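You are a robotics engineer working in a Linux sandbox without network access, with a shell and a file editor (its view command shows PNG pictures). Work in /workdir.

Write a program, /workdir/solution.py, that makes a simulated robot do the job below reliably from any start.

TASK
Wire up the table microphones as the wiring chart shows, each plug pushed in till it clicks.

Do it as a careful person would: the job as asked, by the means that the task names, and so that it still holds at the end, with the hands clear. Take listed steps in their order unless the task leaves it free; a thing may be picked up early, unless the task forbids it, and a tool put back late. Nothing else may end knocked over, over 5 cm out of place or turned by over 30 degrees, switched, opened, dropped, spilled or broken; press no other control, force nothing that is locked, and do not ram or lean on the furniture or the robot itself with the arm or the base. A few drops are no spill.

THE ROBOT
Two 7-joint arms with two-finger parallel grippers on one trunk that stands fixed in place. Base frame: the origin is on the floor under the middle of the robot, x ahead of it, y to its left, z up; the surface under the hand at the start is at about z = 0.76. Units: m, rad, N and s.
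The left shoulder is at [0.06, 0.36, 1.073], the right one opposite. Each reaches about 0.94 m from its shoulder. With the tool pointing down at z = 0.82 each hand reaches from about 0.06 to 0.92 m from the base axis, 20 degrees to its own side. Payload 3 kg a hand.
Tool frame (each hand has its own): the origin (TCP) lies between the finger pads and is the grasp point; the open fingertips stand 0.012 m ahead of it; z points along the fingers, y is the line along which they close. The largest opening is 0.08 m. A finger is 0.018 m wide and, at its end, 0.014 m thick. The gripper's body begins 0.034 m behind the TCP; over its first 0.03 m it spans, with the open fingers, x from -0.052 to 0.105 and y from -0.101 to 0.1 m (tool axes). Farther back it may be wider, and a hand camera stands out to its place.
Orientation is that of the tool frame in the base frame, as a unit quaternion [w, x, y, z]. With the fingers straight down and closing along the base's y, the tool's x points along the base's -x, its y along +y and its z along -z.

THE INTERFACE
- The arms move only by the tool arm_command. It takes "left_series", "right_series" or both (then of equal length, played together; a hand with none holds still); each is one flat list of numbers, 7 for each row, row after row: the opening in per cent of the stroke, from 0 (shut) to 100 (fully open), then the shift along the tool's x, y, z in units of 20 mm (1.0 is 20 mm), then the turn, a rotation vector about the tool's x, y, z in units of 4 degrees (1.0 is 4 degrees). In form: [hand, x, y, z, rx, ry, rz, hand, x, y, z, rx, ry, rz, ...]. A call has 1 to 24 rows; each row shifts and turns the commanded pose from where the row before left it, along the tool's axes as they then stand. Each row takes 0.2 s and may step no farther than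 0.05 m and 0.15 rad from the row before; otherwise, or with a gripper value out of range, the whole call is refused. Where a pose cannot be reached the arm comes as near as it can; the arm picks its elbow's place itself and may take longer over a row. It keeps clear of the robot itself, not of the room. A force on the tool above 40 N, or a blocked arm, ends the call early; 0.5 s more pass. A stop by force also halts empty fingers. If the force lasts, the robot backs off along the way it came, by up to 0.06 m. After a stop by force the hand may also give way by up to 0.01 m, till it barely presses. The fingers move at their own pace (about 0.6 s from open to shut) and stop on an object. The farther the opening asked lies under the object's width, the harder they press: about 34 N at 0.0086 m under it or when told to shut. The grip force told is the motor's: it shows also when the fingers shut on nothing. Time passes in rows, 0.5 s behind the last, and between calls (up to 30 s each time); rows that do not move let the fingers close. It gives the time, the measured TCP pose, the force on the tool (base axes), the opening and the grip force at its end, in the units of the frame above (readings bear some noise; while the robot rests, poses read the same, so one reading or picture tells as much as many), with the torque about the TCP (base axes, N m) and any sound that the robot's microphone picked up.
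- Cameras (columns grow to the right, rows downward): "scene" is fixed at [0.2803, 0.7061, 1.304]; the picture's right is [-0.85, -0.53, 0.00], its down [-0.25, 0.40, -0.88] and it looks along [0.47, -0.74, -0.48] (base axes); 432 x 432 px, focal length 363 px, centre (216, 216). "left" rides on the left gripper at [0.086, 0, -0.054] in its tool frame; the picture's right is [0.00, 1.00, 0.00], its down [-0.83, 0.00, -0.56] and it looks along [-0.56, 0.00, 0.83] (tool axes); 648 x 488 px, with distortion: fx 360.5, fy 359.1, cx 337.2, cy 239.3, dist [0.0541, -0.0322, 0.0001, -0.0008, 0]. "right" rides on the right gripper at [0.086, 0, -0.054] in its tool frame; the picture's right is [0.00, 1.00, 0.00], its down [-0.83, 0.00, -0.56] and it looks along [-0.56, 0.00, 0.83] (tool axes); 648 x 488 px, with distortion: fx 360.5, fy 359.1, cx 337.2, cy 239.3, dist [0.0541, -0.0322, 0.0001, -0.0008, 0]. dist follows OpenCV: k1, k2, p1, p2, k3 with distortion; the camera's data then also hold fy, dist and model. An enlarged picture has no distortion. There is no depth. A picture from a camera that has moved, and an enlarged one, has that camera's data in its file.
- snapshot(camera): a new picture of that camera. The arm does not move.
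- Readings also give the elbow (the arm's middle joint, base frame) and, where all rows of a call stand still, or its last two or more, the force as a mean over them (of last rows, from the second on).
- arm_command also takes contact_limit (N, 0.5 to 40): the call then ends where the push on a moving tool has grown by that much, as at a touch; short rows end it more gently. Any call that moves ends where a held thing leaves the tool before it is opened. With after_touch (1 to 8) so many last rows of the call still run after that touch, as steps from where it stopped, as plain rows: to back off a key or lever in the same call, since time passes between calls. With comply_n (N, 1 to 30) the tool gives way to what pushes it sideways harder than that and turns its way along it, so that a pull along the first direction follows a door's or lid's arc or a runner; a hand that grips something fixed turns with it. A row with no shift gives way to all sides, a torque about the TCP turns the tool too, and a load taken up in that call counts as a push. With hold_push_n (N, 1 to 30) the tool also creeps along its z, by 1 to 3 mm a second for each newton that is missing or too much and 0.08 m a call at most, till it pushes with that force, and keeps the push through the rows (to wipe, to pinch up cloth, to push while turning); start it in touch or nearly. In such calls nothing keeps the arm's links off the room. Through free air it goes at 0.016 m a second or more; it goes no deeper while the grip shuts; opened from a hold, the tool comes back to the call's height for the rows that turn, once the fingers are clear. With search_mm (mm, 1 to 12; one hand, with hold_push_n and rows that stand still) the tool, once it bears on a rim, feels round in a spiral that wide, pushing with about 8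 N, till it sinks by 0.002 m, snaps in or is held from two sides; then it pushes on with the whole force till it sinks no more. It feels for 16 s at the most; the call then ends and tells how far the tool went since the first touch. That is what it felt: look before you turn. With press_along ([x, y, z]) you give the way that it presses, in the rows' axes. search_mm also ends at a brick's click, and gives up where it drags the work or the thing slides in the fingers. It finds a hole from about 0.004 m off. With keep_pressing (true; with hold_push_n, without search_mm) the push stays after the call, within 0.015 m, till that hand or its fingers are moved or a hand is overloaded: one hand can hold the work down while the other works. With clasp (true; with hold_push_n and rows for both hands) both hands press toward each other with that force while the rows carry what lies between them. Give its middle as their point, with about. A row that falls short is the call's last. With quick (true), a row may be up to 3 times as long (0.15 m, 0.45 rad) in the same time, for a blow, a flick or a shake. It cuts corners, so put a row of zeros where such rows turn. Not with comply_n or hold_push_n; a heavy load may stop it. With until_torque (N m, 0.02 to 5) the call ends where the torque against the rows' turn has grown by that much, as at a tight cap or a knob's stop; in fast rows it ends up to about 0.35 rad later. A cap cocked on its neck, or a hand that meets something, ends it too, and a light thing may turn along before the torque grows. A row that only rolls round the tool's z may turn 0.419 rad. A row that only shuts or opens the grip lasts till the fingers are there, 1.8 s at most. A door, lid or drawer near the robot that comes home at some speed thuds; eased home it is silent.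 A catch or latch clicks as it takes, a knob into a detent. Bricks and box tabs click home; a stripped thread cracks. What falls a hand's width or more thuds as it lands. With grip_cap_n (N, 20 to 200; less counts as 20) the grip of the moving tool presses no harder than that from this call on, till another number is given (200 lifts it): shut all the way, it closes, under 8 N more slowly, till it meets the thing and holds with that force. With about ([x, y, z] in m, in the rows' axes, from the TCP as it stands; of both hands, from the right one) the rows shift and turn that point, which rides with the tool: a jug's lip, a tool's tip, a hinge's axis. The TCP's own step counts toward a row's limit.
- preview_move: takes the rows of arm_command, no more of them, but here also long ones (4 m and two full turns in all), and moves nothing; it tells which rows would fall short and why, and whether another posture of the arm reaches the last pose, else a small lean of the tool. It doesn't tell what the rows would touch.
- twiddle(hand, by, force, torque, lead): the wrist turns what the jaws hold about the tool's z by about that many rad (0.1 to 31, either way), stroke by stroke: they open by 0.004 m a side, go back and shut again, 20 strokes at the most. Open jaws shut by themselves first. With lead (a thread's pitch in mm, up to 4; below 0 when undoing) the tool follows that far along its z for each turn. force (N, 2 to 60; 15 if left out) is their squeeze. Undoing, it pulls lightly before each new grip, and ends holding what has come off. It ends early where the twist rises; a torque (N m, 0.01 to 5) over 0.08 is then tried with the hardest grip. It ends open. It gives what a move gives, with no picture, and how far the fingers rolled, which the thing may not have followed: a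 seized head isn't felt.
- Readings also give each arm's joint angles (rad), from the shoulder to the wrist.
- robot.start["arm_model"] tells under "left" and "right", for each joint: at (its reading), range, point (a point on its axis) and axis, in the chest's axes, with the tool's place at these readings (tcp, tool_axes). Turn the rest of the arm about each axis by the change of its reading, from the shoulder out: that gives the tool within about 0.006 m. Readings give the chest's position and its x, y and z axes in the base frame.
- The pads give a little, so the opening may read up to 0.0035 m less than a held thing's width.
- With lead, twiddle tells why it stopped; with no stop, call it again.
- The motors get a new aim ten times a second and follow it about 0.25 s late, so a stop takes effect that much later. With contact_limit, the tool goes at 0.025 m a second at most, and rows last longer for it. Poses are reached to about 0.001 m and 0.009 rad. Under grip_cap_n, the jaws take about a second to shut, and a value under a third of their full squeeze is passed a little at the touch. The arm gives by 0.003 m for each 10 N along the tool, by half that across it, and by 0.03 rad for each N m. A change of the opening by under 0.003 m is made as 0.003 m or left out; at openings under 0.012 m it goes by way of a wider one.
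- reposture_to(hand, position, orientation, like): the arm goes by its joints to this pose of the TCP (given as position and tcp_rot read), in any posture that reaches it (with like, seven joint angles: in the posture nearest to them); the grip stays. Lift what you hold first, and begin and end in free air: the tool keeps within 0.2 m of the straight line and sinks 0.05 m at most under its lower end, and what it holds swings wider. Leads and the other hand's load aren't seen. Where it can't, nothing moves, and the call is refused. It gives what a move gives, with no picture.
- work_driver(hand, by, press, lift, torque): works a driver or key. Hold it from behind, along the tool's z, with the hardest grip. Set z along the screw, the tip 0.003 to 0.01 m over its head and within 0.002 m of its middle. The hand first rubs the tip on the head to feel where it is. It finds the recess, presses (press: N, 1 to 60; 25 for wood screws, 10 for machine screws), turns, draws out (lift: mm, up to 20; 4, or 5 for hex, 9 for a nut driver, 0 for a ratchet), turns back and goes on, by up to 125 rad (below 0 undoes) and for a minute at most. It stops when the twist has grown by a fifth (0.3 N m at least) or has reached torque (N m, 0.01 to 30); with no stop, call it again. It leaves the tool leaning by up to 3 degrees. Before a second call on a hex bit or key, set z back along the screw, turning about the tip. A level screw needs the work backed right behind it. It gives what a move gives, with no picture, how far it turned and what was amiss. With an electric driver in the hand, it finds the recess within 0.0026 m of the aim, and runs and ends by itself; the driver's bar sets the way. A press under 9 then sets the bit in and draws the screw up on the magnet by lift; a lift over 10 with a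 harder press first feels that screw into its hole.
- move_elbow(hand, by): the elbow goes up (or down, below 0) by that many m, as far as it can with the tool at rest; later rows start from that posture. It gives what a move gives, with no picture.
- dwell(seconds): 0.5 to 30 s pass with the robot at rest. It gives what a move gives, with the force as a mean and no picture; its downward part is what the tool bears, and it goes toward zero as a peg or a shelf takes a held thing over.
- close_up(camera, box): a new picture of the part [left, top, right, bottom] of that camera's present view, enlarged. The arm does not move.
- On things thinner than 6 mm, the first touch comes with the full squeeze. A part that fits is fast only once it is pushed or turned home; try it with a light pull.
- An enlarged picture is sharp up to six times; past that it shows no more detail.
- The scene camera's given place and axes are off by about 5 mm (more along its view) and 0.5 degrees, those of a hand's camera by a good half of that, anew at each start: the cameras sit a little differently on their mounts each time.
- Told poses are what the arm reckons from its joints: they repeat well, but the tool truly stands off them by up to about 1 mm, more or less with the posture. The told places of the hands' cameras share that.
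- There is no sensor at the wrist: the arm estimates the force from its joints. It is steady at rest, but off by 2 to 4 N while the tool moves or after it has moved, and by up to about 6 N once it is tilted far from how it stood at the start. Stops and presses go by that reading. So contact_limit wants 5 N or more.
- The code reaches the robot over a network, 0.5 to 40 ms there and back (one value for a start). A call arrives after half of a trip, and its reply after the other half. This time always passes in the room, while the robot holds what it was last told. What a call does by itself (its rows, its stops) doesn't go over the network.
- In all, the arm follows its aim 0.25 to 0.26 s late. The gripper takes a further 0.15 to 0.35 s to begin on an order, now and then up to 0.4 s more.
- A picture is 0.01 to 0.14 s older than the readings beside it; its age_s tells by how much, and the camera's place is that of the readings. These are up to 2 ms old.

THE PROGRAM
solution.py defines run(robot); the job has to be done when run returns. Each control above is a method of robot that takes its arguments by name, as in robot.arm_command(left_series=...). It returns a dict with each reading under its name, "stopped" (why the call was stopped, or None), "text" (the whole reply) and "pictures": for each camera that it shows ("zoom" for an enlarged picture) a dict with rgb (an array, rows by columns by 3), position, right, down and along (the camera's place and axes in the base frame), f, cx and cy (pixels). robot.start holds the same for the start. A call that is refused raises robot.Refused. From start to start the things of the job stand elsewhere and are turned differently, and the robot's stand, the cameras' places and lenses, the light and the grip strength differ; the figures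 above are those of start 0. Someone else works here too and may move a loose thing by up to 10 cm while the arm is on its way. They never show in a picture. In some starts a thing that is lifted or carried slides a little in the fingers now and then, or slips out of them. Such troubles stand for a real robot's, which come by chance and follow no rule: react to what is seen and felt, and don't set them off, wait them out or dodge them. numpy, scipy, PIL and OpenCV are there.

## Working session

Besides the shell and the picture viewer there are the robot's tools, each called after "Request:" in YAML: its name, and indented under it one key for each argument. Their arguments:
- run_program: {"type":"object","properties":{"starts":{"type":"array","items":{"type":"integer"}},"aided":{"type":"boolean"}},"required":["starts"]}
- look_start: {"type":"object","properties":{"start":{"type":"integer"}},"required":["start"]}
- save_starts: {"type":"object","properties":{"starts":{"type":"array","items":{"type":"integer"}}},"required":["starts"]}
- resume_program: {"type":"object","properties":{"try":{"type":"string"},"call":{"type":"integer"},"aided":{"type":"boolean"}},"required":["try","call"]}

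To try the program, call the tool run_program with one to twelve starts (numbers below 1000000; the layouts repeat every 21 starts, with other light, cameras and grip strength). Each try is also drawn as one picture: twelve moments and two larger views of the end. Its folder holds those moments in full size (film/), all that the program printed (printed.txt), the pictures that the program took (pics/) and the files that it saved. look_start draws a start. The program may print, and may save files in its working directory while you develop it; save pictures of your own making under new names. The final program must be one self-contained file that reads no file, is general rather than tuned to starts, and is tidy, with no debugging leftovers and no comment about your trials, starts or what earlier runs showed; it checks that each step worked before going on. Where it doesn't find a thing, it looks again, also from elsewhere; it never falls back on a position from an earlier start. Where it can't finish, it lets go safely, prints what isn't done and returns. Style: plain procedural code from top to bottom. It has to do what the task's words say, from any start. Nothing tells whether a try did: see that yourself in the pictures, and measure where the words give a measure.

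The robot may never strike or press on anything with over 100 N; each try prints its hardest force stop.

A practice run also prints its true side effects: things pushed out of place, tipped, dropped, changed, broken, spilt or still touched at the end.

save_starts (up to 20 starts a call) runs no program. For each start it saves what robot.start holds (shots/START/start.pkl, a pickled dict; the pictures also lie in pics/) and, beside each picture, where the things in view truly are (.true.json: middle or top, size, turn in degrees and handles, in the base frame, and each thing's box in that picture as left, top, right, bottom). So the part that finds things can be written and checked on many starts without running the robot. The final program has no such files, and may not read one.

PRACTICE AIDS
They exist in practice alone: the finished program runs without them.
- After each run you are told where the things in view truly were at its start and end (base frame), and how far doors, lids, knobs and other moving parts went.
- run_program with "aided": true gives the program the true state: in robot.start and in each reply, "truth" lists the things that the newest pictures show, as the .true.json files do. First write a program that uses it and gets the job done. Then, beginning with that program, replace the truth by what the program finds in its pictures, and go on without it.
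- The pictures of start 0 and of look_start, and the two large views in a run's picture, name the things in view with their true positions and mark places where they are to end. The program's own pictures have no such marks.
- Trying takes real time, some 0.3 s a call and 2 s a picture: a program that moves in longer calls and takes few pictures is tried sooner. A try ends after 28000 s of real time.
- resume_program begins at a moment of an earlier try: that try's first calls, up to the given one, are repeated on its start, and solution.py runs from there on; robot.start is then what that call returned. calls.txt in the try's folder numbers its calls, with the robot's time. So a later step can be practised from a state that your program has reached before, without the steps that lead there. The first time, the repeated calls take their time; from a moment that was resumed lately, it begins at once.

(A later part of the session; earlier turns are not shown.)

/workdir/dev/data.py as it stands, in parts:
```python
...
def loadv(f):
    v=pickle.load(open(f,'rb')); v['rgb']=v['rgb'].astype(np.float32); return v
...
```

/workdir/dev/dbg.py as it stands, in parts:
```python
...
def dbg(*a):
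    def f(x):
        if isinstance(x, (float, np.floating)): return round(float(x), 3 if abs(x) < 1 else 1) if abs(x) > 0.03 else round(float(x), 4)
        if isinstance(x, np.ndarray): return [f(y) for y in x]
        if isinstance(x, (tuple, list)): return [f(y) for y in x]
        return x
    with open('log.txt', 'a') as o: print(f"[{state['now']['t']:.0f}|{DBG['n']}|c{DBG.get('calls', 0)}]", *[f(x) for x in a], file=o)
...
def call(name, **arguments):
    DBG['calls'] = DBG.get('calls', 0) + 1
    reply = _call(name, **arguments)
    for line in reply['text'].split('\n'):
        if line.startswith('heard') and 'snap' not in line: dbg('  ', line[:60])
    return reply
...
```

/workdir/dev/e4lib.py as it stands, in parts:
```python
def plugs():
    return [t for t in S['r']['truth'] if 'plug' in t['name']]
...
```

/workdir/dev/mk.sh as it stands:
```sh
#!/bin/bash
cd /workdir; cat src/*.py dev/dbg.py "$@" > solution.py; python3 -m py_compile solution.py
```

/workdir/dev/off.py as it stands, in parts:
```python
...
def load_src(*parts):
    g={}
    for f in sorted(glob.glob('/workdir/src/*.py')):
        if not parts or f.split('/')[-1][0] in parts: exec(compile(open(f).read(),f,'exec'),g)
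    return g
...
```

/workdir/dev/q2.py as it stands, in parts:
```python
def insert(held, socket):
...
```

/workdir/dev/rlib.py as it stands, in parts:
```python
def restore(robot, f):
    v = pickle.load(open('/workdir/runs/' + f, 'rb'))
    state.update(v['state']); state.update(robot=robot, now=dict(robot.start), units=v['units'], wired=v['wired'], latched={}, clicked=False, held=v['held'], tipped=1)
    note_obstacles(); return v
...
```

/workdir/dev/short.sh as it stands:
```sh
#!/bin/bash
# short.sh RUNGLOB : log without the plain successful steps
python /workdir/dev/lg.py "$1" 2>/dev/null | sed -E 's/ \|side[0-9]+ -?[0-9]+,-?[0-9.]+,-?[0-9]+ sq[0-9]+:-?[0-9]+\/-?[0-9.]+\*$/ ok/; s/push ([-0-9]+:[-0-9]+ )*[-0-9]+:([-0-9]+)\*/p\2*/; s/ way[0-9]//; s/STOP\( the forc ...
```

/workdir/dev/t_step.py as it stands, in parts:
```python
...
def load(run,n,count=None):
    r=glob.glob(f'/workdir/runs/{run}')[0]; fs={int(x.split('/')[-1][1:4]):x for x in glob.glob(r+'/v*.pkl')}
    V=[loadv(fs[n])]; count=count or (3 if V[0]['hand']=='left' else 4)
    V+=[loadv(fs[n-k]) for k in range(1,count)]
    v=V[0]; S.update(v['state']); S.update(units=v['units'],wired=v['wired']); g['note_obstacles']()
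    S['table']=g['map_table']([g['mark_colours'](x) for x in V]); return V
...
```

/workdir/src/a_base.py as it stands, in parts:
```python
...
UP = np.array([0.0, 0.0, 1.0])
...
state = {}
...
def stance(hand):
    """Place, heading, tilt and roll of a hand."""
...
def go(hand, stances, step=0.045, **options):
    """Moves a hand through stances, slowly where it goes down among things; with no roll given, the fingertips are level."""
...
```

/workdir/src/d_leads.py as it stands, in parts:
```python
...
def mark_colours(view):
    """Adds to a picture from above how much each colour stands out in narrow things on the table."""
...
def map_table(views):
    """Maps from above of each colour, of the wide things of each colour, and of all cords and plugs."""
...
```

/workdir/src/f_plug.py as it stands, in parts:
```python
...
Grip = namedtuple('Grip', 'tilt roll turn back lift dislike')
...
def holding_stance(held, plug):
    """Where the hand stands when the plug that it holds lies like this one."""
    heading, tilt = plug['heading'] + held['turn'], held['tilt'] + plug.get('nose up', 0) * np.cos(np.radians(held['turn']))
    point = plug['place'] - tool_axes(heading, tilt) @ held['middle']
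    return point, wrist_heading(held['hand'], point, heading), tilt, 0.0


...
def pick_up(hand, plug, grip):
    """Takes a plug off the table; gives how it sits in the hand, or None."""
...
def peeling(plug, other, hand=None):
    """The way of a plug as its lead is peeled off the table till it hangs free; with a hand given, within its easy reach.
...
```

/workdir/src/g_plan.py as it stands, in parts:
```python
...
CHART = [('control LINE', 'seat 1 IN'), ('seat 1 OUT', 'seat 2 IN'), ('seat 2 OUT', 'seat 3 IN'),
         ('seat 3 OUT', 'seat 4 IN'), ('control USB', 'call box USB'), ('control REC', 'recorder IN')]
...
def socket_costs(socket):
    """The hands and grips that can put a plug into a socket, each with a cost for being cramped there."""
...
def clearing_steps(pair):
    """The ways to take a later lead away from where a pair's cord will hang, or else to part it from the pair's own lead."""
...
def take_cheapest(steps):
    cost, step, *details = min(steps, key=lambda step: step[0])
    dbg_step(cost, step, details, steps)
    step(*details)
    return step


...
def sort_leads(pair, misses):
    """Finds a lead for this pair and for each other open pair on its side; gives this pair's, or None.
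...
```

```bash
cd /workdir; dev/short.sh '057_*' 150
```

```text
== 057_start105
[24|7|c16] CLEAR hoist white c4 .65,.03,-110 L20 > .66,.13,-90
[64|11|c38] CLEAR hoist red c12 .59,-.00,-96 L20 > .70,.45,90
[113|15|c61] hoist blue c12 .69,-.07,-102 L10r > .60,-.14,-90
[152|19|c83] LINE L30 c7 @.65,.18,72 t6.6 p13*
[261|34|c162] S1 OUT R20 c5 @.65,-.17,102 t7.3 |side38 0,-0.7,-0 STOP40*
[394|52|c259] CLEAR hoist blue c9 .63,-.56,-78 R20 > .60,-.83,-90
[434|58|c282] S3 IN R20 c10 @.68,-.64,-97 t7.1 ok
[498|67|c328] rake c7 R .63,-.23 > .67,-.26
[520|72|c342] S2 OUT R20 c10 @.73,-.19,32 |sock 3,1,-0 |hov 0.40 |landed 2.4 |hov 0.40 |landed 2.4 w15.7 t2.9>2.9>5.5 |side78 f0.21 -11,8.3,4
[579|83|c388] S2 OUT R20 c2 @.78,-.23,3 t6.5 |side87 -1,-0.0,1 STOP40 ok
[657|93|c450] S3 OUT R20 c2 @.60,-.50,87 |sock 3,1,-1 t8.3 ok
[780|109|c537] CLEAR hoist red c16 .70,.45,87 L20 > .60,.51,90 |heard: thud, thud
[821|113|c556] spares0/1
[839|121|c573] spares0/1 USB L30 c5 @.66,.13,-93 t4.8 p12*
[919|133|c634] NONE
[936|141|c651] NONE
[954|149|c668] NONE
[976|156|c684] NONE
[994|164|c701] NONE
[1012|172|c718] NONE
[1034|179|c735] NONE
[1051|187|c752] NONE
[1071|195|c769] NONE |END ['control REC', 'recorder IN']
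== 057_start106
[19|7|c16] CLEAR hoist red c8 .61,-.09,-88 L20 > .60,.19,-90
[61|11|c39] CLEAR hoist white c15 .65,.27,97 L10rt > .65,.45,90 w15.5
[96|15|c59] S1 IN L20 c9 @.68,-.14,-67 t6.7 ok
[202|30|c140] CLEAR hoist blue c7 .64,-.55,-78 R20 > .60,-.90,-90
[247|36|c166] hoist blue c10 .72,-.15,92 R10r > .60,.02,90 w15.5
[292|42|c192] S2 IN R20 c2 @.66,-.30,-63 |sock -3,-0,1 t6.9 ok
[352|51|c238] S1 OUT R20 c0 @.60,.01,113 t7.3 |side55 1,0.1,-3 STOP40 ok
[613|88|c437] S4 IN R20 c1 @.62,-.65,-102 t6.0 |side92 1,-0.3,1 STOP40 |side93 8,0.9,1 STOP40*
[731|102|c530] call box USB L20 c0 @.64,.36,80 t-0.8 t-0.2 t1.9 p13*
[812|114|c600] recorder IN L20 c0 @.60,.43,77 t3.4 p11* |END []
== 057_start109
[20|7|c16] CLEAR hoist red c4 .62,-.04,-98 L20 > .60,.21,-90
[61|11|c38] CLEAR hoist white c8 .74,.35,83 L10t > .65,.46,90
[102|15|c60] S1 IN L30 c10 @.71,-.05,-60 t6.5 ok
[212|30|c142] CLEAR hoist blue c11 .68,-.46,-83 R20 > .66,-.85,-90
[257|36|c167] hoist blue c11 .75,-.48,-86 R10r > .69,-.58,-90
[302|42|c193] S1 OUT R20 c2 @.65,-.26,103 t4.0>4.9>6.8 |side46 2,-0.4,0 ok
[580|79|c403] S3 OUT R20 c2 @.65,-.52,93 |sock 5,2,-2 t5.4>5.8 ok
[648|88|c452] S4 IN R20 c1 @.66,-.60,-94 t8.0 |side92 2,-1.4,0 STOP40*
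[708|95|c496] CLEAR hoist red c11 .59,.54,92 L20 > .60,.56,90
[822|111|c577] REC L30 c4 @.60,.23,-93 t-0.1 p12*
[861|117|c610] recorder IN L20 c0 @.60,.49,83 t6.2 p17* |END []
== 057_start114
[20|7|c16] CLEAR hoist red c4 .63,.11,102 L10t > .60,.52,90
[57|11|c38] CLEAR hoist white c9 .65,.21,108 L10t > .65,.45,90 |hov 0.34 |heard: thud STOP( the held thing left the tool; the commanded ) |laid [-4.4,
[80|15|c56] CLEAR hoist white c10 .64,.23,104 L10t > .64,.48,90 |hov 0.36
[114|19|c75] S1 IN L20 c2 @.64,-.13,-80 |hov 0.39 t4.7>5.7 ok
[218|34|c153] CLEAR hoist blue c14 .69,-.60,-102 R10t > .65,-.76,-90
[261|40|c179] hoist blue c15 .74,-.53,-92 R10r > .67,-.43,-90
[435|64|c296] S2 OUT R20 c3 @.60,-.24,93 t6.5 |side68 -0,0.0,0 STOP40 ok
[514|74|c357] S3 IN R20 c0 @.61,-.48,-102 t6.2 |side78 -0,-0.3,-1 STOP50 ok
[592|84|c418] S4 IN R20 c9 @.65,-.76,-87 t6.2 |side88 -0,-0.2,-1 STOP40 ok
[672|94|c479] rake c6 R .63,-.38 > .66,-.42
[697|99|c493] S3 OUT R10 c8 @.73,-.35,27 |sock 3,1,-1 w16.4 t-0.2 |LAY DOWN
[744|107|c528] S3 OUT R10 c10 @.73,-.35,27 |sock -4,-2,3 w15.6 t-3.6 |LAY DOWN
[794|115|c565] S3 OUT R20 c10 @.73,-.35,27 |sock -12,6,-2 t0.5 t0.9 t1.2 t0.7 t1.3 t-1.4 t1.7 |LAY DOWN
[866|123|c624] S3 OUT R20 c9 @.74,-.35,28 |FOLLOW seat 3 OUT [[0.0273, -0.03, 0.0]] |sock -1,0,18 STOP92 |LAY DOWN
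[907|132|c657] S3 OUT R10 c9 @.74,-.35,33 STOP51 |LAY DOWN
[941|139|c683] S3 OUT R10 c9 @.75,-.35,36 STOP61 STOP40 |LAY DOWN
[980|147|c712] S3 OUT R10 c9 @.75,-.35,38 STOP40 |LAY DOWN
[1017|155|c742] NONE
[1035|163|c759] NONE
[1057|171|c776] rake c21 R .69,-.42 > .63,-.36
[1083|176|c790] S3 OUT R10 c9 @.67,-.29,57 STOP48 STOP55 |LAY DOWN
[1123|184|c819] S3 OUT R10 c9 @.67,-.29,67 t-3.0 |LAY DOWN
[1168|192|c856] S3 OUT R10 c9 @.67,-.29,72 STOP40 |LAY DOWN
[1206|199|c883] NONE
[1227|207|c900] NONE
[1249|215|c917] rake c22 R .66,-.46 > .62,-.49
[1274|220|c931] NONE
[1294|228|c948] NONE
[1409|249|c1043] recorder IN L20 c2 @.56,.13,-107 |hov 0.36 t6.9 p11*
[1457|261|c1085] NONE
[1476|269|c1102] NONE
[1498|277|c1120] rake c7 R .59,-.41 > .64,-.41
[1520|282|c1134] NONE
[1538|290|c1151] NONE
[1561|298|c1169] rake c21 R .65,-.48 > .62,-.53
[1582|303|c1183] NONE
[1600|311|c1200] NONE
[1621|319|c1218] S3 OUT R10 c8 @.54,-.30,54 |hov 0.00
[1642|326|c1232] NONE
[1662|334|c1249] NONE
[1682|342|c1267] rake c22 R .67,-.50 > .65,-.54
[1704|347|c1281] NONE
[1721|355|c1298] NONE
[1744|363|c1317] move c13 .53,-.40,-132 R10t > .60,-.34,121 |hov 0.05
[1762|369|c1329] NONE
[1781|377|c1346] NONE
[1802|385|c1363] rake c24 R .64,-.52 > .66,-.48
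[1827|390|c1377] S3 OUT R10 c13 @.70,-.28,70 STOP40 |LAY DOWN
[1867|397|c1404] S3 OUT R20 c11 @.70,-.28,70 t-2.4 t-3.5 t4.0>4.9>6.4 |side401 -2,-2.2,-1 |side402 11,-2.6,-1* |END []
== 057_start118
[23|7|c16] CLEAR hoist red c12 .60,-.07,-96 L20 > .60,.24,-90
[66|11|c39] CLEAR hoist white c13 .64,.02,-88 L20 > .65,.14,-90
[105|15|c61] rake c16 L .75,.03 > .70,.01
[124|18|c71] hoist blue c20 .75,-.06,-54 L10r > .60,-.16,-90
[163|22|c92] LINE L30 c5 @.61,.17,88 |sock 3,0,0 t5.4 p13*
[201|28|c120] S1 IN L30b c4 @.60,-.16,-93 STOP73 t6.8 ok
[273|37|c173] CLEAR hoist blue c5 .64,-.45,-92 R20 > .66,-.68,-90
[314|43|c198] hoist blue c14 .73,-.47,-93 R10rt > .70,-.65,-90
[357|49|c224] S1 OUT R20 c6 @.59,-.22,93 |sock 4,4,-4 t5.0>5.6 ok
[487|67|c321] hoist blue c9 .71,-.66,-86 R20 > .60,-.58,-90
[600|82|c398] S2 OUT R20 c1 @.58,-.16,92 t4.3>5.7 |side86 -1,0.1,-0 STOP40 |side87 f0.41 10,-0.4,-1*
[922|126|c646] recorder IN L20 c0 @.60,.50,80 t5.8 p17* |END []
== 057_start123
[20|7|c16] CLEAR hoist red c4 .61,.28,83 L20 > .60,.56,90
[59|11|c38] CLEAR hoist white c14 .56,-.18,177 L10t > .64,.53,90 |hov 0.15
[72|15|c46] CLEAR hoist white c17 .56,-.18,177 L10 > .64,.53,90 |hov 0.15
[93|19|c56] CLEAR hoist white c7 .65,.05,-94 L20 > .65,.18,-90
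[132|23|c78] CLEAR rake c14 L .61,-.17 > .61,-.22
[153|26|c88] CLEAR hoist white c23 .56,-.18,177 L10rt > .69,.50,90 |hov 0.18
[168|30|c96] S1 IN L30 c11 @.69,-.02,-97 |hov 0.42 t7.1 ok
[240|37|c142] rake c9 L .69,.14 > .62,.15
[308|48|c186] CLEAR hoist blue c9 .61,-.43,-100 R10t > .61,-.85,-90
[356|54|c212] hoist blue c12 .76,-.09,87 R10r > .60,.07,90
[401|60|c238] S2 IN R20 c1 @.65,-.25,-68 t4.9>5.5 |side64 -2,0.5,-2 STOP40*
[468|69|c288] S1 OUT R20 c0 @.60,.08,97 t4.8>4.8>7.6 |side73 2,-0.3,0 STOP40 |side74 9,-0.8,-1 STOP40 ok
[568|80|c368] hoist blue c9 .76,-.52,-76 R10r > .69,-.75,-90
[610|86|c394] S2 OUT R20 c3 @.69,-.42,84 t5.9 |side90 -1,0.1,0 ok
[687|96|c454] S3 IN R20 c0 @.65,-.45,-88 t4.4>5.4>5.9 |side100 -1,-0.9,2 STOP40 ok
[765|106|c516] S3 OUT R20 c2 @.60,-.53,94 |sock 4,2,-2 t5.6 ok
[888|122|c606] USB L30 c5 @.61,.19,-114 t2.3 p12*
[974|134|c671] REC L30 c4 @.60,.24,-92 t1.1 push 4:13 4:18 4:22 |SHOULDERS push 2:20 2:23 2:20 |TAP -3.8 25.0 True
[1033|141|c729] recorder IN L20 c0 @.60,.51,84 |sock 4,1,-2 t5.9 p10* |END []
== 057_start143
[23|8|c18] CLEAR hoist white c12 .61,.46,82 L20 > .64,.60,90
[62|13|c42] CLEAR hoist red c15 .62,.17,-102 L20 > .62,.35,-90
[103|18|c66] rake c15 L .72,.27 > .61,.23
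[129|22|c79] LINE L30 c18 @.60,.29,97 |landed 8.9 |landed 9.0 |landed 9.0
[173|30|c110] rake c15 L .72,.08 > .64,-.00
[200|34|c123] LINE L30 c6 @.60,.24,90 t6.6 p11*
[245|41|c157] S1 IN L30 c5 @.66,-.07,-83 t7.5 |side45 -1,0.4,-1 STOP40 |side46 7,1.7,1 STOP40*
[323|50|c219] S2 IN R20 c5 @.67,-.35,-86 |sock 3,1,0 t2.1>3.3>4.7>6.2 |side54 -1,2.1,-0 STOP40 ok
[402|59|c282] S1 OUT R20 c2 @.57,.16,92 |sock 6,1,-2 t3.7>4.5>5.6 ok
[467|67|c330] CLEAR hoist blue c7 .58,-.11,94 R20 > .60,-.35,90
[514|72|c356] S2 OUT R20 c6 @.69,-.14,100 t2.9>4.3>5.4>8.4 ok
[575|80|c400] rake c5 R .71,-.28 > .66,-.30
[709|100|c499] S4 IN R20 c1 @.60,-.48,-102 |sock 3,-0,0 t4.7>4.7>6.9 ok
[768|108|c546] CLEAR hoist white c14 .57,.29,-110 L20 > .60,.22,-90
[807|113|c570] USB L30 c6 @.60,.55,97 t1.8 p12*
[847|120|c601] NONE
[864|128|c618] NONE
[886|136|c635] NONE
[896|140|c643] REC L30 c6 @.62,.37,-100 t4.3 p11*
[931|147|c671] NONE
[944|155|c688] NONE
[958|163|c705] rake c9 L .62,.57 > .67,.57
[969|167|c717] NONE
[980|175|c734] NONE
[994|183|c751] rake c10 L .58,.58 > .63,.59
[1004|187|c763] recorder IN L20 c1 @.59,.62,97 |hov 0.37 |landed 69.6 |landed 65.4 |landed 68.8
[1032|196|c797] NONE
[1045|204|c814] recorder IN L10 c4 @.59,.63,94 |landed 84.7 |landed 72.2 |landed 68.2
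[1077|213|c851] NONE
[1091|221|c868] rake c7 L .61,.52 > .65,.54
[1110|225|c882] NONE
[1121|233|c899] NONE
[1134|241|c916] recorder IN L10 c4 @.58,.61,106 |FOLLOW recorder IN [[0.0022, -0.0009, 0.0]] |hov 0.00
[1144|249|c934] NONE
[1156|257|c951] NONE
[1170|265|c968] recorder IN L20 c6 @.63,.53,93 |hov 0.22
[1177|271|c980] NONE
[1189|279|c997] recorder IN L20 c1 @.61,.55,127 |sock 3,0,-0 |hov 0.26
[1210|289|c1020] NONE
[1222|297|c1037] rake c5 L .65,.24 > .64,.29
[1239|301|c1050] NONE
[1252|309|c1067] rake c9 L .70,.24 > .67,.33
[1270|313|c1080] NONE
[1283|321|c1097] NONE
[1298|329|c1114] NONE
[1305|333|c1122] NONE
[1318|341|c1139] NONE
[1331|349|c1156] move c15 .55,.59,148 L10t > .72,.56,73 |hov 0.00
[1338|354|c1166] NONE
[1351|362|c1183] NONE
[1364|370|c1200] recorder IN L10 c8 @.64,.52,-47 |hov 0.26
[1373|376|c1212] NONE
[1384|384|c1229] NONE
[1397|392|c1246] recorder IN L20 c1 @.63,.54,116 |hov 0.23
[1404|398|c1258] recorder IN L20 c0 @.59,.58,127 |FOLLOW recorder IN [[0.0011, -0.0009, 0.0]] |sock -3,0,-0 |hov 0.13
[1415|406|c1276] NONE
[1427|414|c1293] NONE
[1441|422|c1310] recorder IN L10 c4 @.62,.55,126 |hov 0.25
[1448|428|c1322] NONE
[1462|436|c1339] NONE
[1475|444|c1356] rake c6 L .59,.55 > .62,.59
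[1489|448|c1368] recorder IN L20 c0 @.60,.63,102 |landed 65.8 |landed 69.1 |landed 76.1
[1517|456|c1400] NONE
[1529|464|c1417] recorder IN L10 c4 @.61,.64,96 |landed 94.5 |landed 85.5 |landed 75.7
[1561|473|c1454] rake c7 L .60,.57 > .65,.59
[1584|481|c1476] NONE
[1597|489|c1493] rake c5 L .63,.24 > .62,.29
[1617|493|c1506] NONE
[1629|501|c1523] NONE
[1644|509|c1540] NONE
[1651|513|c1548] NONE
[1663|521|c1565] NONE
[1676|529|c1582] rake c9 L .70,.57 > .65,.59
[1688|533|c1594] NONE
[1700|541|c1611] NONE
[1712|549|c1628] recorder IN L20 c1 @.62,.57,128 |hov 0.24
[1719|555|c1640] rake c7 L .60,.60 > .65,.61
[1731|559|c1652] rake c8 L .61,.55 > .66,.57
[1741|563|c1664] recorder IN L30b c6 @.61,.63,100 |landed 67.0 |landed 65.9 |landed 70.8
[1770|571|c1696] NONE
[1782|579|c1713] rake c9 L .66,.51 > .61,.51
[1797|583|c1726] rake c10 L .62,.54 > .67,.57
[1808|587|c1738] rake c10 L .63,.51 > .68,.53
[1818|591|c1750] recorder IN L20 c0 @.61,.61,103 |hov 0.26
[1826|597|c1762] rake c12 L .63,.49 > .70,.48
[1839|601|c1774] NONE
[1851|609|c1791] NONE
[1864|617|c1808] rake c20 L .63,.52 > .70,.54
[1874|621|c1820] NONE
[1886|629|c1837] NONE |END ['call box USB', 'recorder IN']
== 057_start153
[22|8|c18] CLEAR hoist white c13 .64,.02,-88 L20 > .71,.55,90
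[74|13|c45] CLEAR hoist red c14 .65,-.10,-83 L20 > .60,.30,-90
[114|18|c69] hoist blue c12 .61,.41,98 L10t > .64,.45,90
[152|23|c90] hoist blue c14 .64,.46,86 L20 > .64,-.07,-90
[307|44|c196] rake c10 R .70,-.12 > .65,-.11
[457|67|c310] CLEAR hoist blue c5 .64,-.17,90 R20 > .60,-.40,90
[498|73|c335] hoist blue c8 .73,-.17,90 R10r > .64,-.21,90
[594|88|c402] S3 IN R20 c7 @.62,-.40,-96 |landed 5.0 |landed 5.4 t7.3 ok
[792|116|c556] hoist white c10 .72,.55,86 L20 > .64,.52,90
[830|121|c580] hoist white c12 .64,.52,88 L20 > .64,.52,90
[869|126|c604] USB L30 c4 @.63,.19,-93 t-0.5 t1.4 p12*
[992|147|c708] recorder IN L20 c0 @.60,.57,80 t6.0 p13* |END []
```

```bash
cd /workdir; awk '/\|109\|/{p=1} p' runs/057_start105/log.txt | head -12 | cut -c1-220; python3 dev/maps2.py 2 0.9 057_start105:109,113 057_start143:108,113,120,140
```

```text
[780|109|c537] SCAN ['control USB', 'call box USB'] [] 1 1 [[2, 34, 0], [2, 34, 0]]
[780|109|c537]   CLEAR
[780|109|c537]  STEP hoist red c16 0.70,0.45,87 L20 > 0.60,0.51,90 of [[15.5, 'lead']]
[788|110|c539]   hover left red fit 0.471 [-2.4, -3.9] 1.4
[792|110|c542]   gripped 0.0122 [-0.045, -0.0, 14.4] [[0.7, 0.438, 0.78], 88.5, 20.1, 0.175] [-0.5, 1.6, 0.3]
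[804|110|c546]   laid [0.1, 0.743, 0.782]
[814|110|c550]    heard: thud, thud
[821|113|c556] SCAN ['control USB', 'call box USB'] [] 0 1 [[2, 34, 0]]
[839|121|c573] SCAN ['control USB', 'call box USB'] [] 0 1 [[1, 53, 0]]
[839|121|c573]  STEP USB L30 c5 @0.66,0.13,-93 of [[5.0, 'g_up'], [8.9, 'lead'], [12.6, 'rake'], [18.2, 'rake'], [29.4, 'g_up']]
[851|122|c576]   socket control USB left moved [-0.726, 0.035] turned 0.5
[855|123|c578]   hover left white fit 0.515 [-1.8, 1.0] 0.219
```

View /workdir/v/a.png

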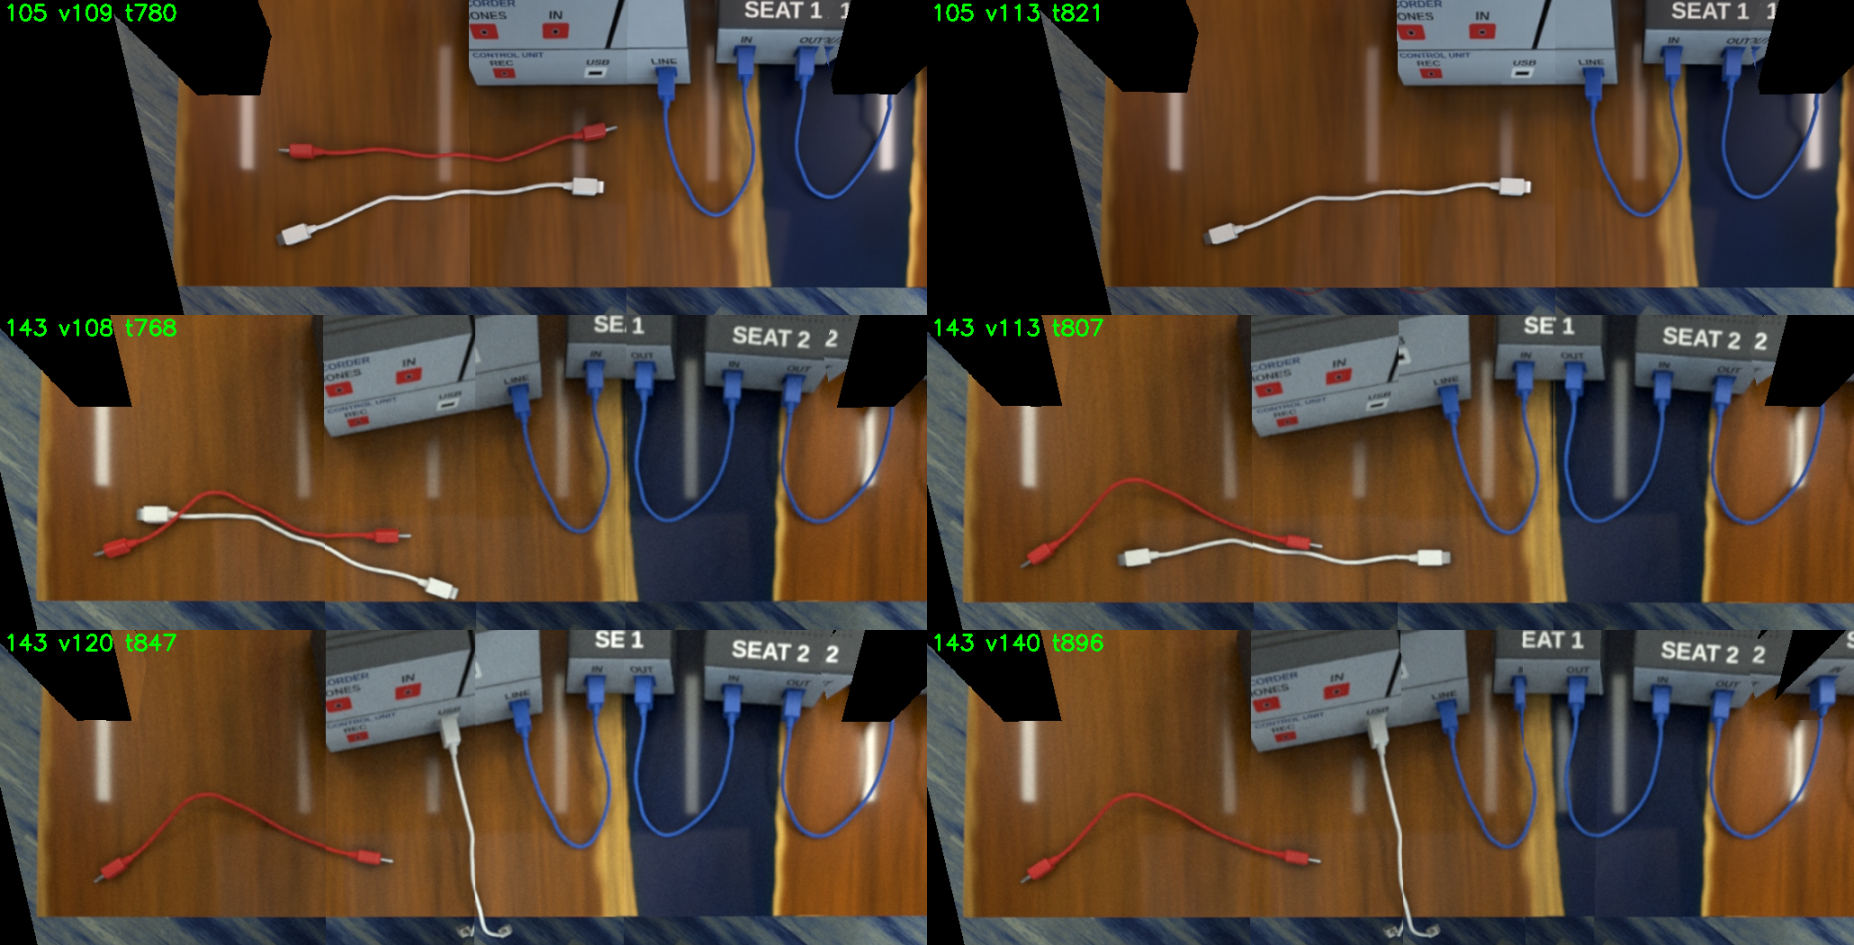

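```bash
cd /workdir; cat dev/data.py | head -30; cat > dev/t_land.py <<'E'
# t_land.py RUNGLOB : where hoisted leads came to lie against the plan
import sys,re; sys.path.insert(0,'/workdir/dev')
from data import *
g=load_src(); g['dbg']=lambda *a:None; S=g['state']
def scan(fs,n):
    V=[]; k=n
    while k in fs and fs[k].endswith('_over.pkl') and len(V)<5:
        v=loadv(fs[k]); k-=1
        if V and v['hand']!=V[0]['hand']: break
        V.append(v)
    S.update(units=V[0]['units'],wired=V[0]['wired']); S['table']=g['map_table']([g['mark_colours'](v) for v in V])
for r in sorted(glob.glob('/workdir/runs/'+sys.argv[1])):
    fs={int(f.split('/')[-1][1:4]):f for f in glob.glob(r+'/v*.pkl')}
    try: lines=open(r+'/log.txt').read().split('\n')
    except: continue
    for i,l in enumerate(lines):
        m=re.search(r'\|(\d+)\|c\d+\]  STEP hoist (\w+) c\d+ ([-.\d]+),([-.\d]+),([-\d]+) (\w+) > ([-.\d]+),([-.\d]+),([-\d]+)',l)
        if not m: continue
        j=next((j for j in range(i+1,len(lines)) if 'SCAN' in lines[j]),None)
        if j is None or not any('laid' in x for x in lines[i:j]): continue
        c=m[2]; p=np.array([float(m[3]),float(m[4])]); q=np.array([float(m[7]),float(m[8])]); h=float(m[9])
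        scan(fs,int(m[1])); L=g['find_leads'](c)
        L=[(np.linalg.norm(a['place'][:2]-p),b['place'][:2]) for l in L for a,b in (l['plugs'],l['plugs'][::-1])]
        o=min(L,key=lambda t:t[0])[1] if L else np.zeros(2)
        scan(fs,int(lines[j].split('|')[1])); L=g['find_leads'](c)
        L=[(np.linalg.norm(a['place'][:2]-q),b['place'][:2],b['heading']) for l in L for a,b in (l['plugs'],l['plugs'][::-1])]
        far=q-[0,0.322*np.sign(h)]
        b=min(L,key=lambda t:t[0]) if L else (9,np.zeros(2),0)
        turn=abs(g['wrap'](h-float(m[5])))>90
        print(r.split('start')[-1],m[1],c[0],m[6],'T' if turn else '-','from %.2f %.2f'%tuple(o),'to %.2f %.2f'%tuple(far), 'err %4.0f %4.0f  %3.0f'%(*(1000*(b[1]-far)*[1,np.sign(h)]),g['wrap'](b[2]-h-180)) if b[0]<0.04 else 'LOST',flush=True)
E
(python3 dev/t_land.py '050_*' > v/l50.txt 2>&1 &  python3 dev/t_land.py '057_*' > v/l57.txt 2>&1; wait); cat v/l50.txt v/l57.txt
```

```text
import sys,os; sys.path.insert(0,'/workdir/dev')
from off import *
import numpy as np, cv2
def loadv(f):
    v=pickle.load(open(f,'rb')); v['rgb']=v['rgb'].astype(np.float32); return v
def true_plugs(g,truth):
    out=[]; k=-1
    for t in truth or []:
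        if 'lead' in t['name']: k+=1
        elif 'plug' in t['name']:
            c=t['name'].split()[0]; h=t['yaw']+90
            out.append({'colour':c,'heading':h,'tilt':t['tilt'],'lead':k,'place':np.array(t['centre'])-g['ahead'](h)*(g['TIP_LENGTH'][c]-g['BOOT_LENGTH'])/2})
    return out
def layout(g,s):
    f=f'/workdir/dev/cache/l{s}.pkl'
    if not os.path.exists(f):
        os.makedirs('/workdir/dev/cache',exist_ok=True)
        if s<10:
            import t_units; V=t_units.prep(s); gg=t_units.g
            units=gg['find_units']([v for n,v in V.items() if n[0]=='u' or 'right' in n]); over=[v for n,v in V.items() if n[0]=='o']; allv=list(V.values())
        else:
            allv=[loadv(x) for x in sorted(glob.glob(f'/workdir/runs/025_start{s}/v*.pkl'))]; over=allv[4:]; units=allv[-1]['units']; gg=g
        if units:
            for u in units.values(): gg['fit_unit'](u,allv)
        plugs=[]
        for v in over:
            for p in true_plugs(g,v['truth']):
                if not any(np.linalg.norm(p['place']-q['place'])<0.004 for q in plugs): plugs.append(p)
        pickle.dump((over,units,plugs),open(f,'wb'))
    return pickle.load(open(f,'rb'))
100 8 r L20 - from 0.67 0.33 to 0.60 0.67 err   -8   -6    2
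100 13 w L10rt - from 0.76 0.09 to 0.64 0.28 err   10   -3    4
100 37 b R10 - from 0.74 -0.47 to 0.65 -0.57 err  -18   -8  -10
100 42 b R10rt - from 0.78 -0.05 to 0.69 -0.22 err   30   -5  -14
100 63 b R20 - from 0.72 -0.21 to 0.69 -0.29 err  -25   -8    4
122 8 w L20 - from 0.64 0.15 to 0.64 0.28 err  -21   -2    3
122 13 r L20 T from 0.62 0.20 to 0.64 0.35 err  -10   19  -24
122 66 b R20 - from 0.58 -0.10 to 0.61 -0.32 err    2   -8    0
132 8 w L20 T from 0.67 0.34 to 0.70 0.23 err    0   -6    4
132 13 r L20 - from 0.60 0.23 to 0.60 0.62 err   -2   -7    0
132 18 b L10t - from 0.68 0.09 to 0.64 0.13 err   30    8   14
132 23 b L10t - from 0.67 0.14 to 0.64 0.10 err   10   -8    8
132 70 b R20 - from 0.60 -0.50 to 0.60 -0.72 err   -4  -17   -3
132 76 b R10r - from 0.73 -0.50 to 0.64 -0.53 err   38   -1   14
132 118 w L20 - from 0.70 0.22 to 0.64 0.23 err  -10   -5    0
136 7 w L20 - from 0.63 0.36 to 0.62 0.50 err    4  -15    0
136 11 r L10t - from 0.74 0.06 to 0.60 0.12 err    2   -7    0
136 15 r L20 - from 0.60 0.44 to 0.66 0.47 err   40   -4  -13
136 19 b R10r T from 0.69 0.19 to 0.60 -0.24 err   35  -11   23
136 38 b R20 - from 0.62 -0.40 to 0.61 -0.64 err   -1   -6   -3
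136 69 b R20 - from 0.61 -0.32 to 0.60 -0.52 err    1  -10   -3
136 75 b R10r - from 0.75 -0.21 to 0.67 -0.36 err    5  -14    4
136 116 r L20 - from 0.66 0.15 to 0.66 0.18 err   32    4   22
136 120 r L20 - from 0.69 0.18 to 0.66 0.18 err    2   -3    0
136 124 r L20 - from 0.66 0.18 to 0.67 0.18 err   34    0   14
136 128 r L20 - from 0.70 0.18 to 0.66 0.18 err   -4   -1   -2
136 132 r L20 - from 0.66 0.18 to 0.67 0.18 err   23   -1    8
136 136 r L20 - from 0.69 0.18 to 0.66 0.18 err   18   -2    6
136 140 r L20 - from 0.68 0.18 to 0.66 0.18 err   20    1    7
136 144 r L20 - from 0.68 0.18 to 0.66 0.18 err   -6   -2   -3
136 148 w L20 T from 0.63 0.19 to 0.60 0.37 err    3  -11   -2
136 164 r L20 T from 0.65 0.17 to 0.60 0.40 err    4  -11   -3
85 7 r L20 - from 0.60 0.24 to 0.61 0.51 err    4  -11    0
85 11 w L10rt - from 0.74 -0.05 to 0.66 0.13 err   -4  -15    0
85 34 b R20 - from 0.58 -0.23 to 0.60 -0.41 err   -1   -6    2
85 40 b R10r - from 0.74 -0.47 to 0.60 -0.30 err   61    1   23
86 7 r L20 - from 0.61 0.16 to 0.60 0.46 err    2  -13    2
86 11 w L10t - from 0.65 -0.09 to 0.65 0.08 err   19   -9    7
86 38 b R20 - from 0.60 -0.24 to 0.60 -0.59 err    7   -5   -3
86 62 b R10r - from 0.78 -0.29 to 0.66 -0.46 err   38   -2  -17
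89 7 r L10t - from 0.65 -0.09 to 0.62 0.25 err    4   -7   -2
89 11 w L10t - from 0.73 0.04 to 0.66 0.18 err  -25   -3  -10
89 15 b L10r - from 0.71 0.26 to 0.67 0.20 err   -3  -11    6
89 34 b R10r - from 0.77 -0.20 to 0.65 -0.46 err   10  -11   -8
92 7 r L20 - from 0.59 -0.21 to 0.60 0.16 err    4   -9    8
92 15 w L10t - from 0.66 -0.08 to 0.64 0.09 err    8   -9    7
92 22 b R10rt - from 0.69 0.18 to 0.60 0.08 err  -40    2   14
92 62 b R10rt - from 0.68 -0.34 to 0.60 -0.55 err   -1    0   -2
95 8 r L10t - from 0.60 0.07 to 0.60 0.36 err   -3   -9    0
95 13 w L20 - from 0.64 0.40 to 0.64 0.64 err  -12  -13    3
95 38 b R10 - from 0.60 -0.37 to 0.60 -0.73 err   -2  -18    0
95 60 b R10t - from 0.74 -0.14 to 0.67 -0.35 err  -16    2    7
96 8 r L20 - from 0.62 0.08 to 0.60 0.35 err   -7   -3   -2
96 13 w L10rt - from 0.66 0.01 to 0.65 0.29 err  -27  -11   -7
96 18 b L10r - from 0.70 0.44 to 0.66 0.27 err   50   -7  -18
96 38 b R10r - from 0.72 -0.06 to 0.65 -0.29 err   -6  -10    0
96 43 b R10r - from 0.76 -0.31 to 0.71 -0.50 err  -13  -12   -7
105 7 w L20 - from 0.76 0.34 to 0.66 0.45 err  -50    1   18
105 11 r L20 T from 0.62 0.32 to 0.70 0.13 err   25   -9   10
105 15 b L10r - from 0.77 0.25 to 0.60 0.18 err   45    4  -18
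105 52 b R20 - from 0.58 -0.24 to 0.60 -0.51 err    2  -10   -3
105 109 r L20 - from 0.72 0.12 to 0.60 0.19 LOST
106 7 r L20 - from 0.60 0.24 to 0.60 0.51 err    5   -9   -2
106 11 w L10rt - from 0.74 -0.05 to 0.65 0.13 err  -18  -12   -3
106 30 b R20 - from 0.58 -0.23 to 0.60 -0.58 err   -1   -7    0
106 36 b R10r - from 0.74 -0.48 to 0.60 -0.30 err   64   -0   27
109 7 r L20 - from 0.67 0.29 to 0.60 0.53 err   -7   -7    2
109 11 w L10t - from 0.70 0.03 to 0.65 0.14 err  -36   -2  -13
109 30 b R20 - from 0.65 -0.14 to 0.66 -0.53 err  -13  -11    4
109 36 b R10r - from 0.74 -0.16 to 0.69 -0.26 err  -42    3   13
109 95 r L20 - from 0.60 0.21 to 0.60 0.24 err   -2   -4   -3
114 7 r L10t - from 0.70 -0.21 to 0.60 0.20 err   -2   -8   -2
114 11 w L10t - from 0.76 -0.10 to 0.65 0.13 LOST
114 15 w L10t - from 0.75 -0.08 to 0.64 0.16 err   21   -0    8
114 34 b R10t - from 0.77 -0.28 to 0.65 -0.44 err   75    7  -30
114 40 b R10r - from 0.75 -0.20 to 0.67 -0.11 err  -37   -3   14
118 7 r L20 - from 0.63 0.26 to 0.60 0.56 err    5  -13   -2
118 11 w L20 - from 0.63 0.34 to 0.65 0.46 err    1  -13    2
118 18 b L10r - from 0.68 0.26 to 0.60 0.16 err   10  -13   -2
118 37 b R20 - from 0.65 -0.12 to 0.66 -0.36 err   -1   -6    0
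118 43 b R10rt - from 0.77 -0.14 to 0.70 -0.33 err  -20    2    6
118 67 b R20 - from 0.68 -0.33 to 0.60 -0.26 err   23   -3   -7
123 7 r L20 - from 0.58 -0.05 to 0.60 0.24 err   -2   -2   -2
123 19 w L20 - from 0.67 0.38 to 0.65 0.50 err  -17   -5   10
123 48 b R10t - from 0.68 -0.11 to 0.61 -0.53 err   -8   -2    4
123 54 b R10r - from 0.77 -0.41 to 0.60 -0.25 err   54   -1   22
123 80 b R10r - from 0.71 -0.19 to 0.69 -0.43 err    0   -9   -6
143 8 w L20 - from 0.65 0.15 to 0.64 0.28 err  -64   10  -16
143 13 r L20 - from 0.60 0.24 to 0.62 0.67 err  -10   20   17
143 67 b R20 - from 0.60 -0.43 to 0.60 -0.67 err    1  -13    0
143 108 w L20 - from 0.65 0.61 to 0.60 0.54 err    1   -5    7
153 8 w L20 T from 0.67 0.34 to 0.71 0.23 err    9   -8    6
153 13 r L20 - from 0.60 0.23 to 0.60 0.62 err    5   -5   -3
153 18 b L10t - from 0.68 0.09 to 0.64 0.13 err   26    5   13
153 23 b L20 T from 0.67 0.13 to 0.64 0.25 err  -16   -9    8
153 67 b R20 - from 0.59 -0.50 to 0.60 -0.72 err   -4  -17   -2
153 73 b R10r - from 0.72 -0.50 to 0.64 -0.53 err  -20   -3   -7
153 116 w L20 - from 0.72 0.22 to 0.64 0.20 err   35  -11   13
153 121 w L20 - from 0.68 0.19 to 0.64 0.20 err  -10  -12   -3
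```

```bash
cd /workdir; cat >> dev/rlib.py <<'E'
def replan(robot, run, n, pair):
    import glob
    fs = {int(f.split('/')[-1][1:4]): f for f in glob.glob(f'/workdir/runs/{run}/v*.pkl')}
    v = restore(robot, run + '/' + fs[n].split('/')[-1]); V = []
    while n in fs and fs[n].endswith('_over.pkl') and len(V) < 5:
        w = pickle.load(open(fs[n], 'rb')); n -= 1; w['rgb'] = w['rgb'].astype(np.float32)
        if w['hand'] != v['hand']: break
        V.append(mark_colours(w))
    state.update(table=map_table(V), snags=0, failed=[(p, g and Grip(*g)) for p, g in state['failed']], latched={s: True for s in state['wired']})
    state['allowed'] = {socket: socket_costs(socket) for sockets in CHART for socket in sockets}
    return sort_leads(pair, 0)
def lowest(colour):
    call('snapshot', camera='scene')
    c = [t for t in state['now']['truth'] if 'plug' in t['name'] and colour in t['name'] and 0.775 < t['centre'][2] < 0.95 and t['centre'][0] < 0.775]
    return [[int(1000 * x) for x in t['centre']] for t in c]
E
cat > dev/r22.py <<'E'

def move_lead(hand, grip, plugs, moved):
    held = pick_up(hand, plugs[0], grip)
    point, *angles = stance(hand)
    way = peeling(*plugs, hand)[2:]
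    go(hand, [(point + 0.04 * UP, *angles)] + [holding_stance(held, plug) for plug in way], 0.025)
    dbg('top', way[-1]['place'], stance(hand))
    for k in range(22):
        dbg(state['now']['t'], lowest(plugs[0]['colour']), f"{state['now']['t']:.2f}")
        call('dwell', seconds=0.75 if k % 2 else 0.5)
def run(robot):
    own = replan(robot, '057_start106', 11, CHART[0])
    take_cheapest(clearing_steps(CHART[0]))
E
dev/mk.sh dev/rlib.py dev/r22.py
```

```text
(no output)
```

Request:
resume_program:
  try: "057_start106"
  call: 39
  aided: true

```text
start 106: the program ran to its end; ended at 106 s after 54 calls; force stops 0; side effects: mic lead2 a is still touched; picture: runs/058_start106/film.png
truly, at the start (base frame, m): red audio lead middle [0.607, 0.075, 0.763]; red audio plug middle [0.603, 0.24, 0.766], turned 1.0 degrees; red audio plug middle [0.611, -0.09, 0.766], turned -179.0 degrees; white usb lead middle [0.685, 0.107, 0.763]; white usb plug middle [0.648, 0.265, 0.766], turned 8.0 degrees; white usb plug middle [0.736, -0.047, 0.766], turned -163.0 degrees; blue network lead middle [0.706, 0.009, 0.765]; blue network plug middle [0.701, 0.172, 0.766], turned 9.0 degrees; blue network plug middle [0.686, -0.154, 0.766], turned 171.0 degrees; blue network lead middle [0.731, -0.312, 0.763]; blue network plug middle [0.724, -0.148, 0.766], turned 1.0 degrees; blue network plug middle [0.743, -0.477, 0.766], turned -176.0 degrees; blue network lead middle [0.608, -0.391, 0.763]; blue network plug middle [0.58, -0.229, 0.766], turned 10.0 degrees; blue network plug middle [0.637, -0.553, 0.766], turned -170.0 degrees; blue network lead middle [0.715, -0.415, 0.763]
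truly, at the end (base frame, m): red audio lead middle [0.601, 0.353, 0.763]; red audio plug middle [0.599, 0.188, 0.766], turned -180.0 degrees; white usb lead middle [0.648, 0.029, 0.983]; white usb plug middle [0.632, 0.078, 1.127], turned 17.0 degrees; white usb plug middle [0.648, 0.02, 0.82], turned -160.0 degrees; blue network lead middle [0.667, 0.019, 0.809]; blue network plug middle [0.695, 0.167, 0.771], turned -20.0 degrees; blue network plug middle [0.676, -0.13, 0.772], turned -169.0 degrees; blue network lead middle [0.731, -0.312, 0.763]; blue network plug middle [0.724, -0.148, 0.766], turned 1.0 degrees; blue network plug middle [0.743, -0.477, 0.766], turned -176.0 degrees; blue network lead middle [0.608, -0.391, 0.763]; blue network plug middle [0.58, -0.229, 0.766], turned 10.0 degrees; blue network plug middle [0.637, -0.553, 0.766], turned -170.0 degrees; blue network lead middle [0.715, -0.415, 0.763]; blue network plug middle [0.697, -0.251, 0.766], turned 6.0 degrees
```

```bash
cd /workdir; d=$(ls -d runs/* | tail -1); grep -v " push " $d/log.txt | cut -c1-200; tail -5 $d/printed.txt
```

```text
[61|0|c0] SCAN ['control LINE', 'seat 1 IN'] [] 2 2 [[3, 33, 0], [3, 33, 0], [4, 32, 0]]
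[61|0|c0]  STEP hoist white c15 0.65,0.27,97 L10rt > 0.65,0.45,90 of [[15.2, 'lead']]
[69|1|c2]   hover left white fit 0.422 [-0.668, 0.283] 1.7
[74|1|c8]   gripped 0.0152 [-0.831, -0.0, 13.0] [[0.645, 0.269, 0.779], -81.5, 10.1, 10.2] [-0.1, 0.4, -0.1]
[80|1|c10] top [0.63, 0.08, 1.1] [[0.633, 0.076, 1.1], -73.8, -19.9, -0.389]
[80|1|c11] 80.0 [[654, 19, 821]] 80.00
[81|1|c13] 81.0 [[648, 20, 820]] 81.00
[82|1|c15] 82.4 [[648, 20, 820]] 82.40
[83|1|c17] 83.4 [[648, 20, 820]] 83.40
[85|1|c19] 84.7 [[648, 20, 820]] 84.70
[86|1|c21] 85.8 [[648, 20, 820]] 85.80
[87|1|c23] 87.1 [[648, 20, 820]] 87.10
[88|1|c25] 88.1 [[648, 20, 820]] 88.10
[89|1|c27] 89.4 [[648, 20, 820]] 89.40
[90|1|c29] 90.5 [[648, 20, 820]] 90.50
[92|1|c31] 91.8 [[648, 20, 820]] 91.80
[93|1|c33] 92.8 [[648, 20, 820]] 92.80
[94|1|c35] 94.1 [[648, 20, 820]] 94.10
[95|1|c37] 95.2 [[648, 20, 820]] 95.20
[96|1|c39] 96.5 [[648, 20, 820]] 96.50
[98|1|c41] 97.5 [[648, 20, 820]] 97.50
[99|1|c43] 98.8 [[648, 20, 820]] 98.80
[100|1|c45] 99.9 [[648, 20, 820]] 99.90
[101|1|c47] 101.2 [[648, 20, 820]] 101.20
[102|1|c49] 102.2 [[648, 20, 820]] 102.20
[104|1|c51] 103.5 [[648, 20, 820]] 103.50
[105|1|c53] 104.6 [[648, 20, 820]] 104.60
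```

```bash
cd /workdir; sed -i "s/'057_start106', 11/'057_start105', 7/; s/range(22)/range(14)/" dev/r22.py; dev/mk.sh dev/rlib.py dev/r22.py
```

```text
(no output)
```

Request:
resume_program:
  try: "057_start105"
  call: 16
  aided: true

```text
start 105: the program ran to its end; ended at 61 s after 35 calls; force stops 0; side effects: mic lead2 b is still touched; picture: runs/059_start105/film.png
truly, at the start (base frame, m): red audio lead middle [0.609, 0.162, 0.763]; red audio plug middle [0.624, 0.326, 0.766], turned -5.0 degrees; red audio plug middle [0.594, -0.002, 0.766], turned 175.0 degrees; white usb lead middle [0.705, 0.183, 0.763]; white usb plug middle [0.761, 0.335, 0.766], turned -20.0 degrees; white usb plug middle [0.648, 0.031, 0.766], turned 160.0 degrees; blue network lead middle [0.733, 0.087, 0.763]; blue network plug middle [0.767, 0.246, 0.766], turned -4.0 degrees; blue network plug middle [0.691, -0.07, 0.766], turned 170.0 degrees; blue network lead middle [0.701, -0.482, 0.763]; blue network plug middle [0.725, -0.319, 0.766], turned -9.0 degrees; blue network plug middle [0.677, -0.645, 0.766], turned 171.0 degrees; blue network lead middle [0.609, -0.4, 0.763]; blue network plug middle [0.582, -0.238, 0.766], turned 9.0 degrees; blue network plug middle [0.635, -0.563, 0.766], turned -171.0 degrees; blue network lead middle [0.671, -0.33, 0.763]
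truly, at the end (base frame, m): red audio lead middle [0.609, 0.162, 0.763]; red audio plug middle [0.624, 0.326, 0.766], turned -5.0 degrees; red audio plug middle [0.594, -0.002, 0.766], turned 175.0 degrees; white usb lead middle [0.647, 0.345, 0.981]; white usb plug middle [0.652, 0.351, 0.819], turned -17.0 degrees; white usb plug middle [0.63, 0.298, 1.126], turned 160.0 degrees; blue network lead middle [0.733, 0.087, 0.763]; blue network plug middle [0.767, 0.246, 0.766], turned -4.0 degrees; blue network plug middle [0.691, -0.07, 0.766], turned 170.0 degrees; blue network lead middle [0.701, -0.482, 0.763]; blue network plug middle [0.725, -0.319, 0.766], turned -9.0 degrees; blue network plug middle [0.677, -0.645, 0.766], turned 171.0 degrees; blue network lead middle [0.609, -0.4, 0.763]; blue network plug middle [0.582, -0.238, 0.766], turned 9.0 degrees; blue network plug middle [0.635, -0.563, 0.766], turned -171.0 degrees; blue network lead middle [0.671, -0.33, 0.763]
```

```bash
cd /workdir; d=$(ls -d runs/* | tail -1); grep -v " push " $d/log.txt | cut -c1-200; tail -5 $d/printed.txt
```

```text
[24|0|c0] SCAN ['control LINE', 'seat 1 IN'] [] 2 2 [[3, 33, 0], [3, 33, 0], [2, 34, 0]]
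[24|0|c0]  STEP hoist white c4 0.65,0.03,-110 L20 > 0.66,0.13,-90 of [[4.0, 'lead'], [7.4, 'lead']]
[35|1|c2]   hover left white fit 0.512 [-1.2, 1.4] -0.235
[38|1|c5]   gripped 0.0151 [-0.379, 0.0, 14.4] [[0.649, 0.034, 0.78], -110.5, 19.9, 0.374] [2.1, 1.3, -0.8]
[44|1|c7] top [0.63, 0.297, 1.1] [[0.633, 0.308, 1.1], -110.1, 50.0, 0.0266]
[44|1|c8] 44.4 [[702, 343, 825]] 44.40
[45|1|c10] 45.4 [[697, 343, 824]] 45.40
[47|1|c12] 46.7 [[652, 355, 819]] 46.70
[48|1|c14] 47.8 [[653, 354, 819]] 47.80
[49|1|c16] 49.1 [[609, 357, 821]] 49.10
[50|1|c18] 50.2 [[612, 357, 821]] 50.20
[52|1|c20] 51.5 [[650, 350, 819]] 51.50
[53|1|c22] 52.6 [[647, 350, 819]] 52.60
[54|1|c24] 53.9 [[673, 349, 820]] 53.90
[55|1|c26] 55.0 [[671, 350, 820]] 55.00
[56|1|c28] 56.3 [[643, 354, 819]] 56.30
[57|1|c30] 57.3 [[643, 354, 819]] 57.30
[59|1|c32] 58.7 [[630, 354, 819]] 58.70
[60|1|c34] 59.7 [[631, 354, 819]] 59.70
```

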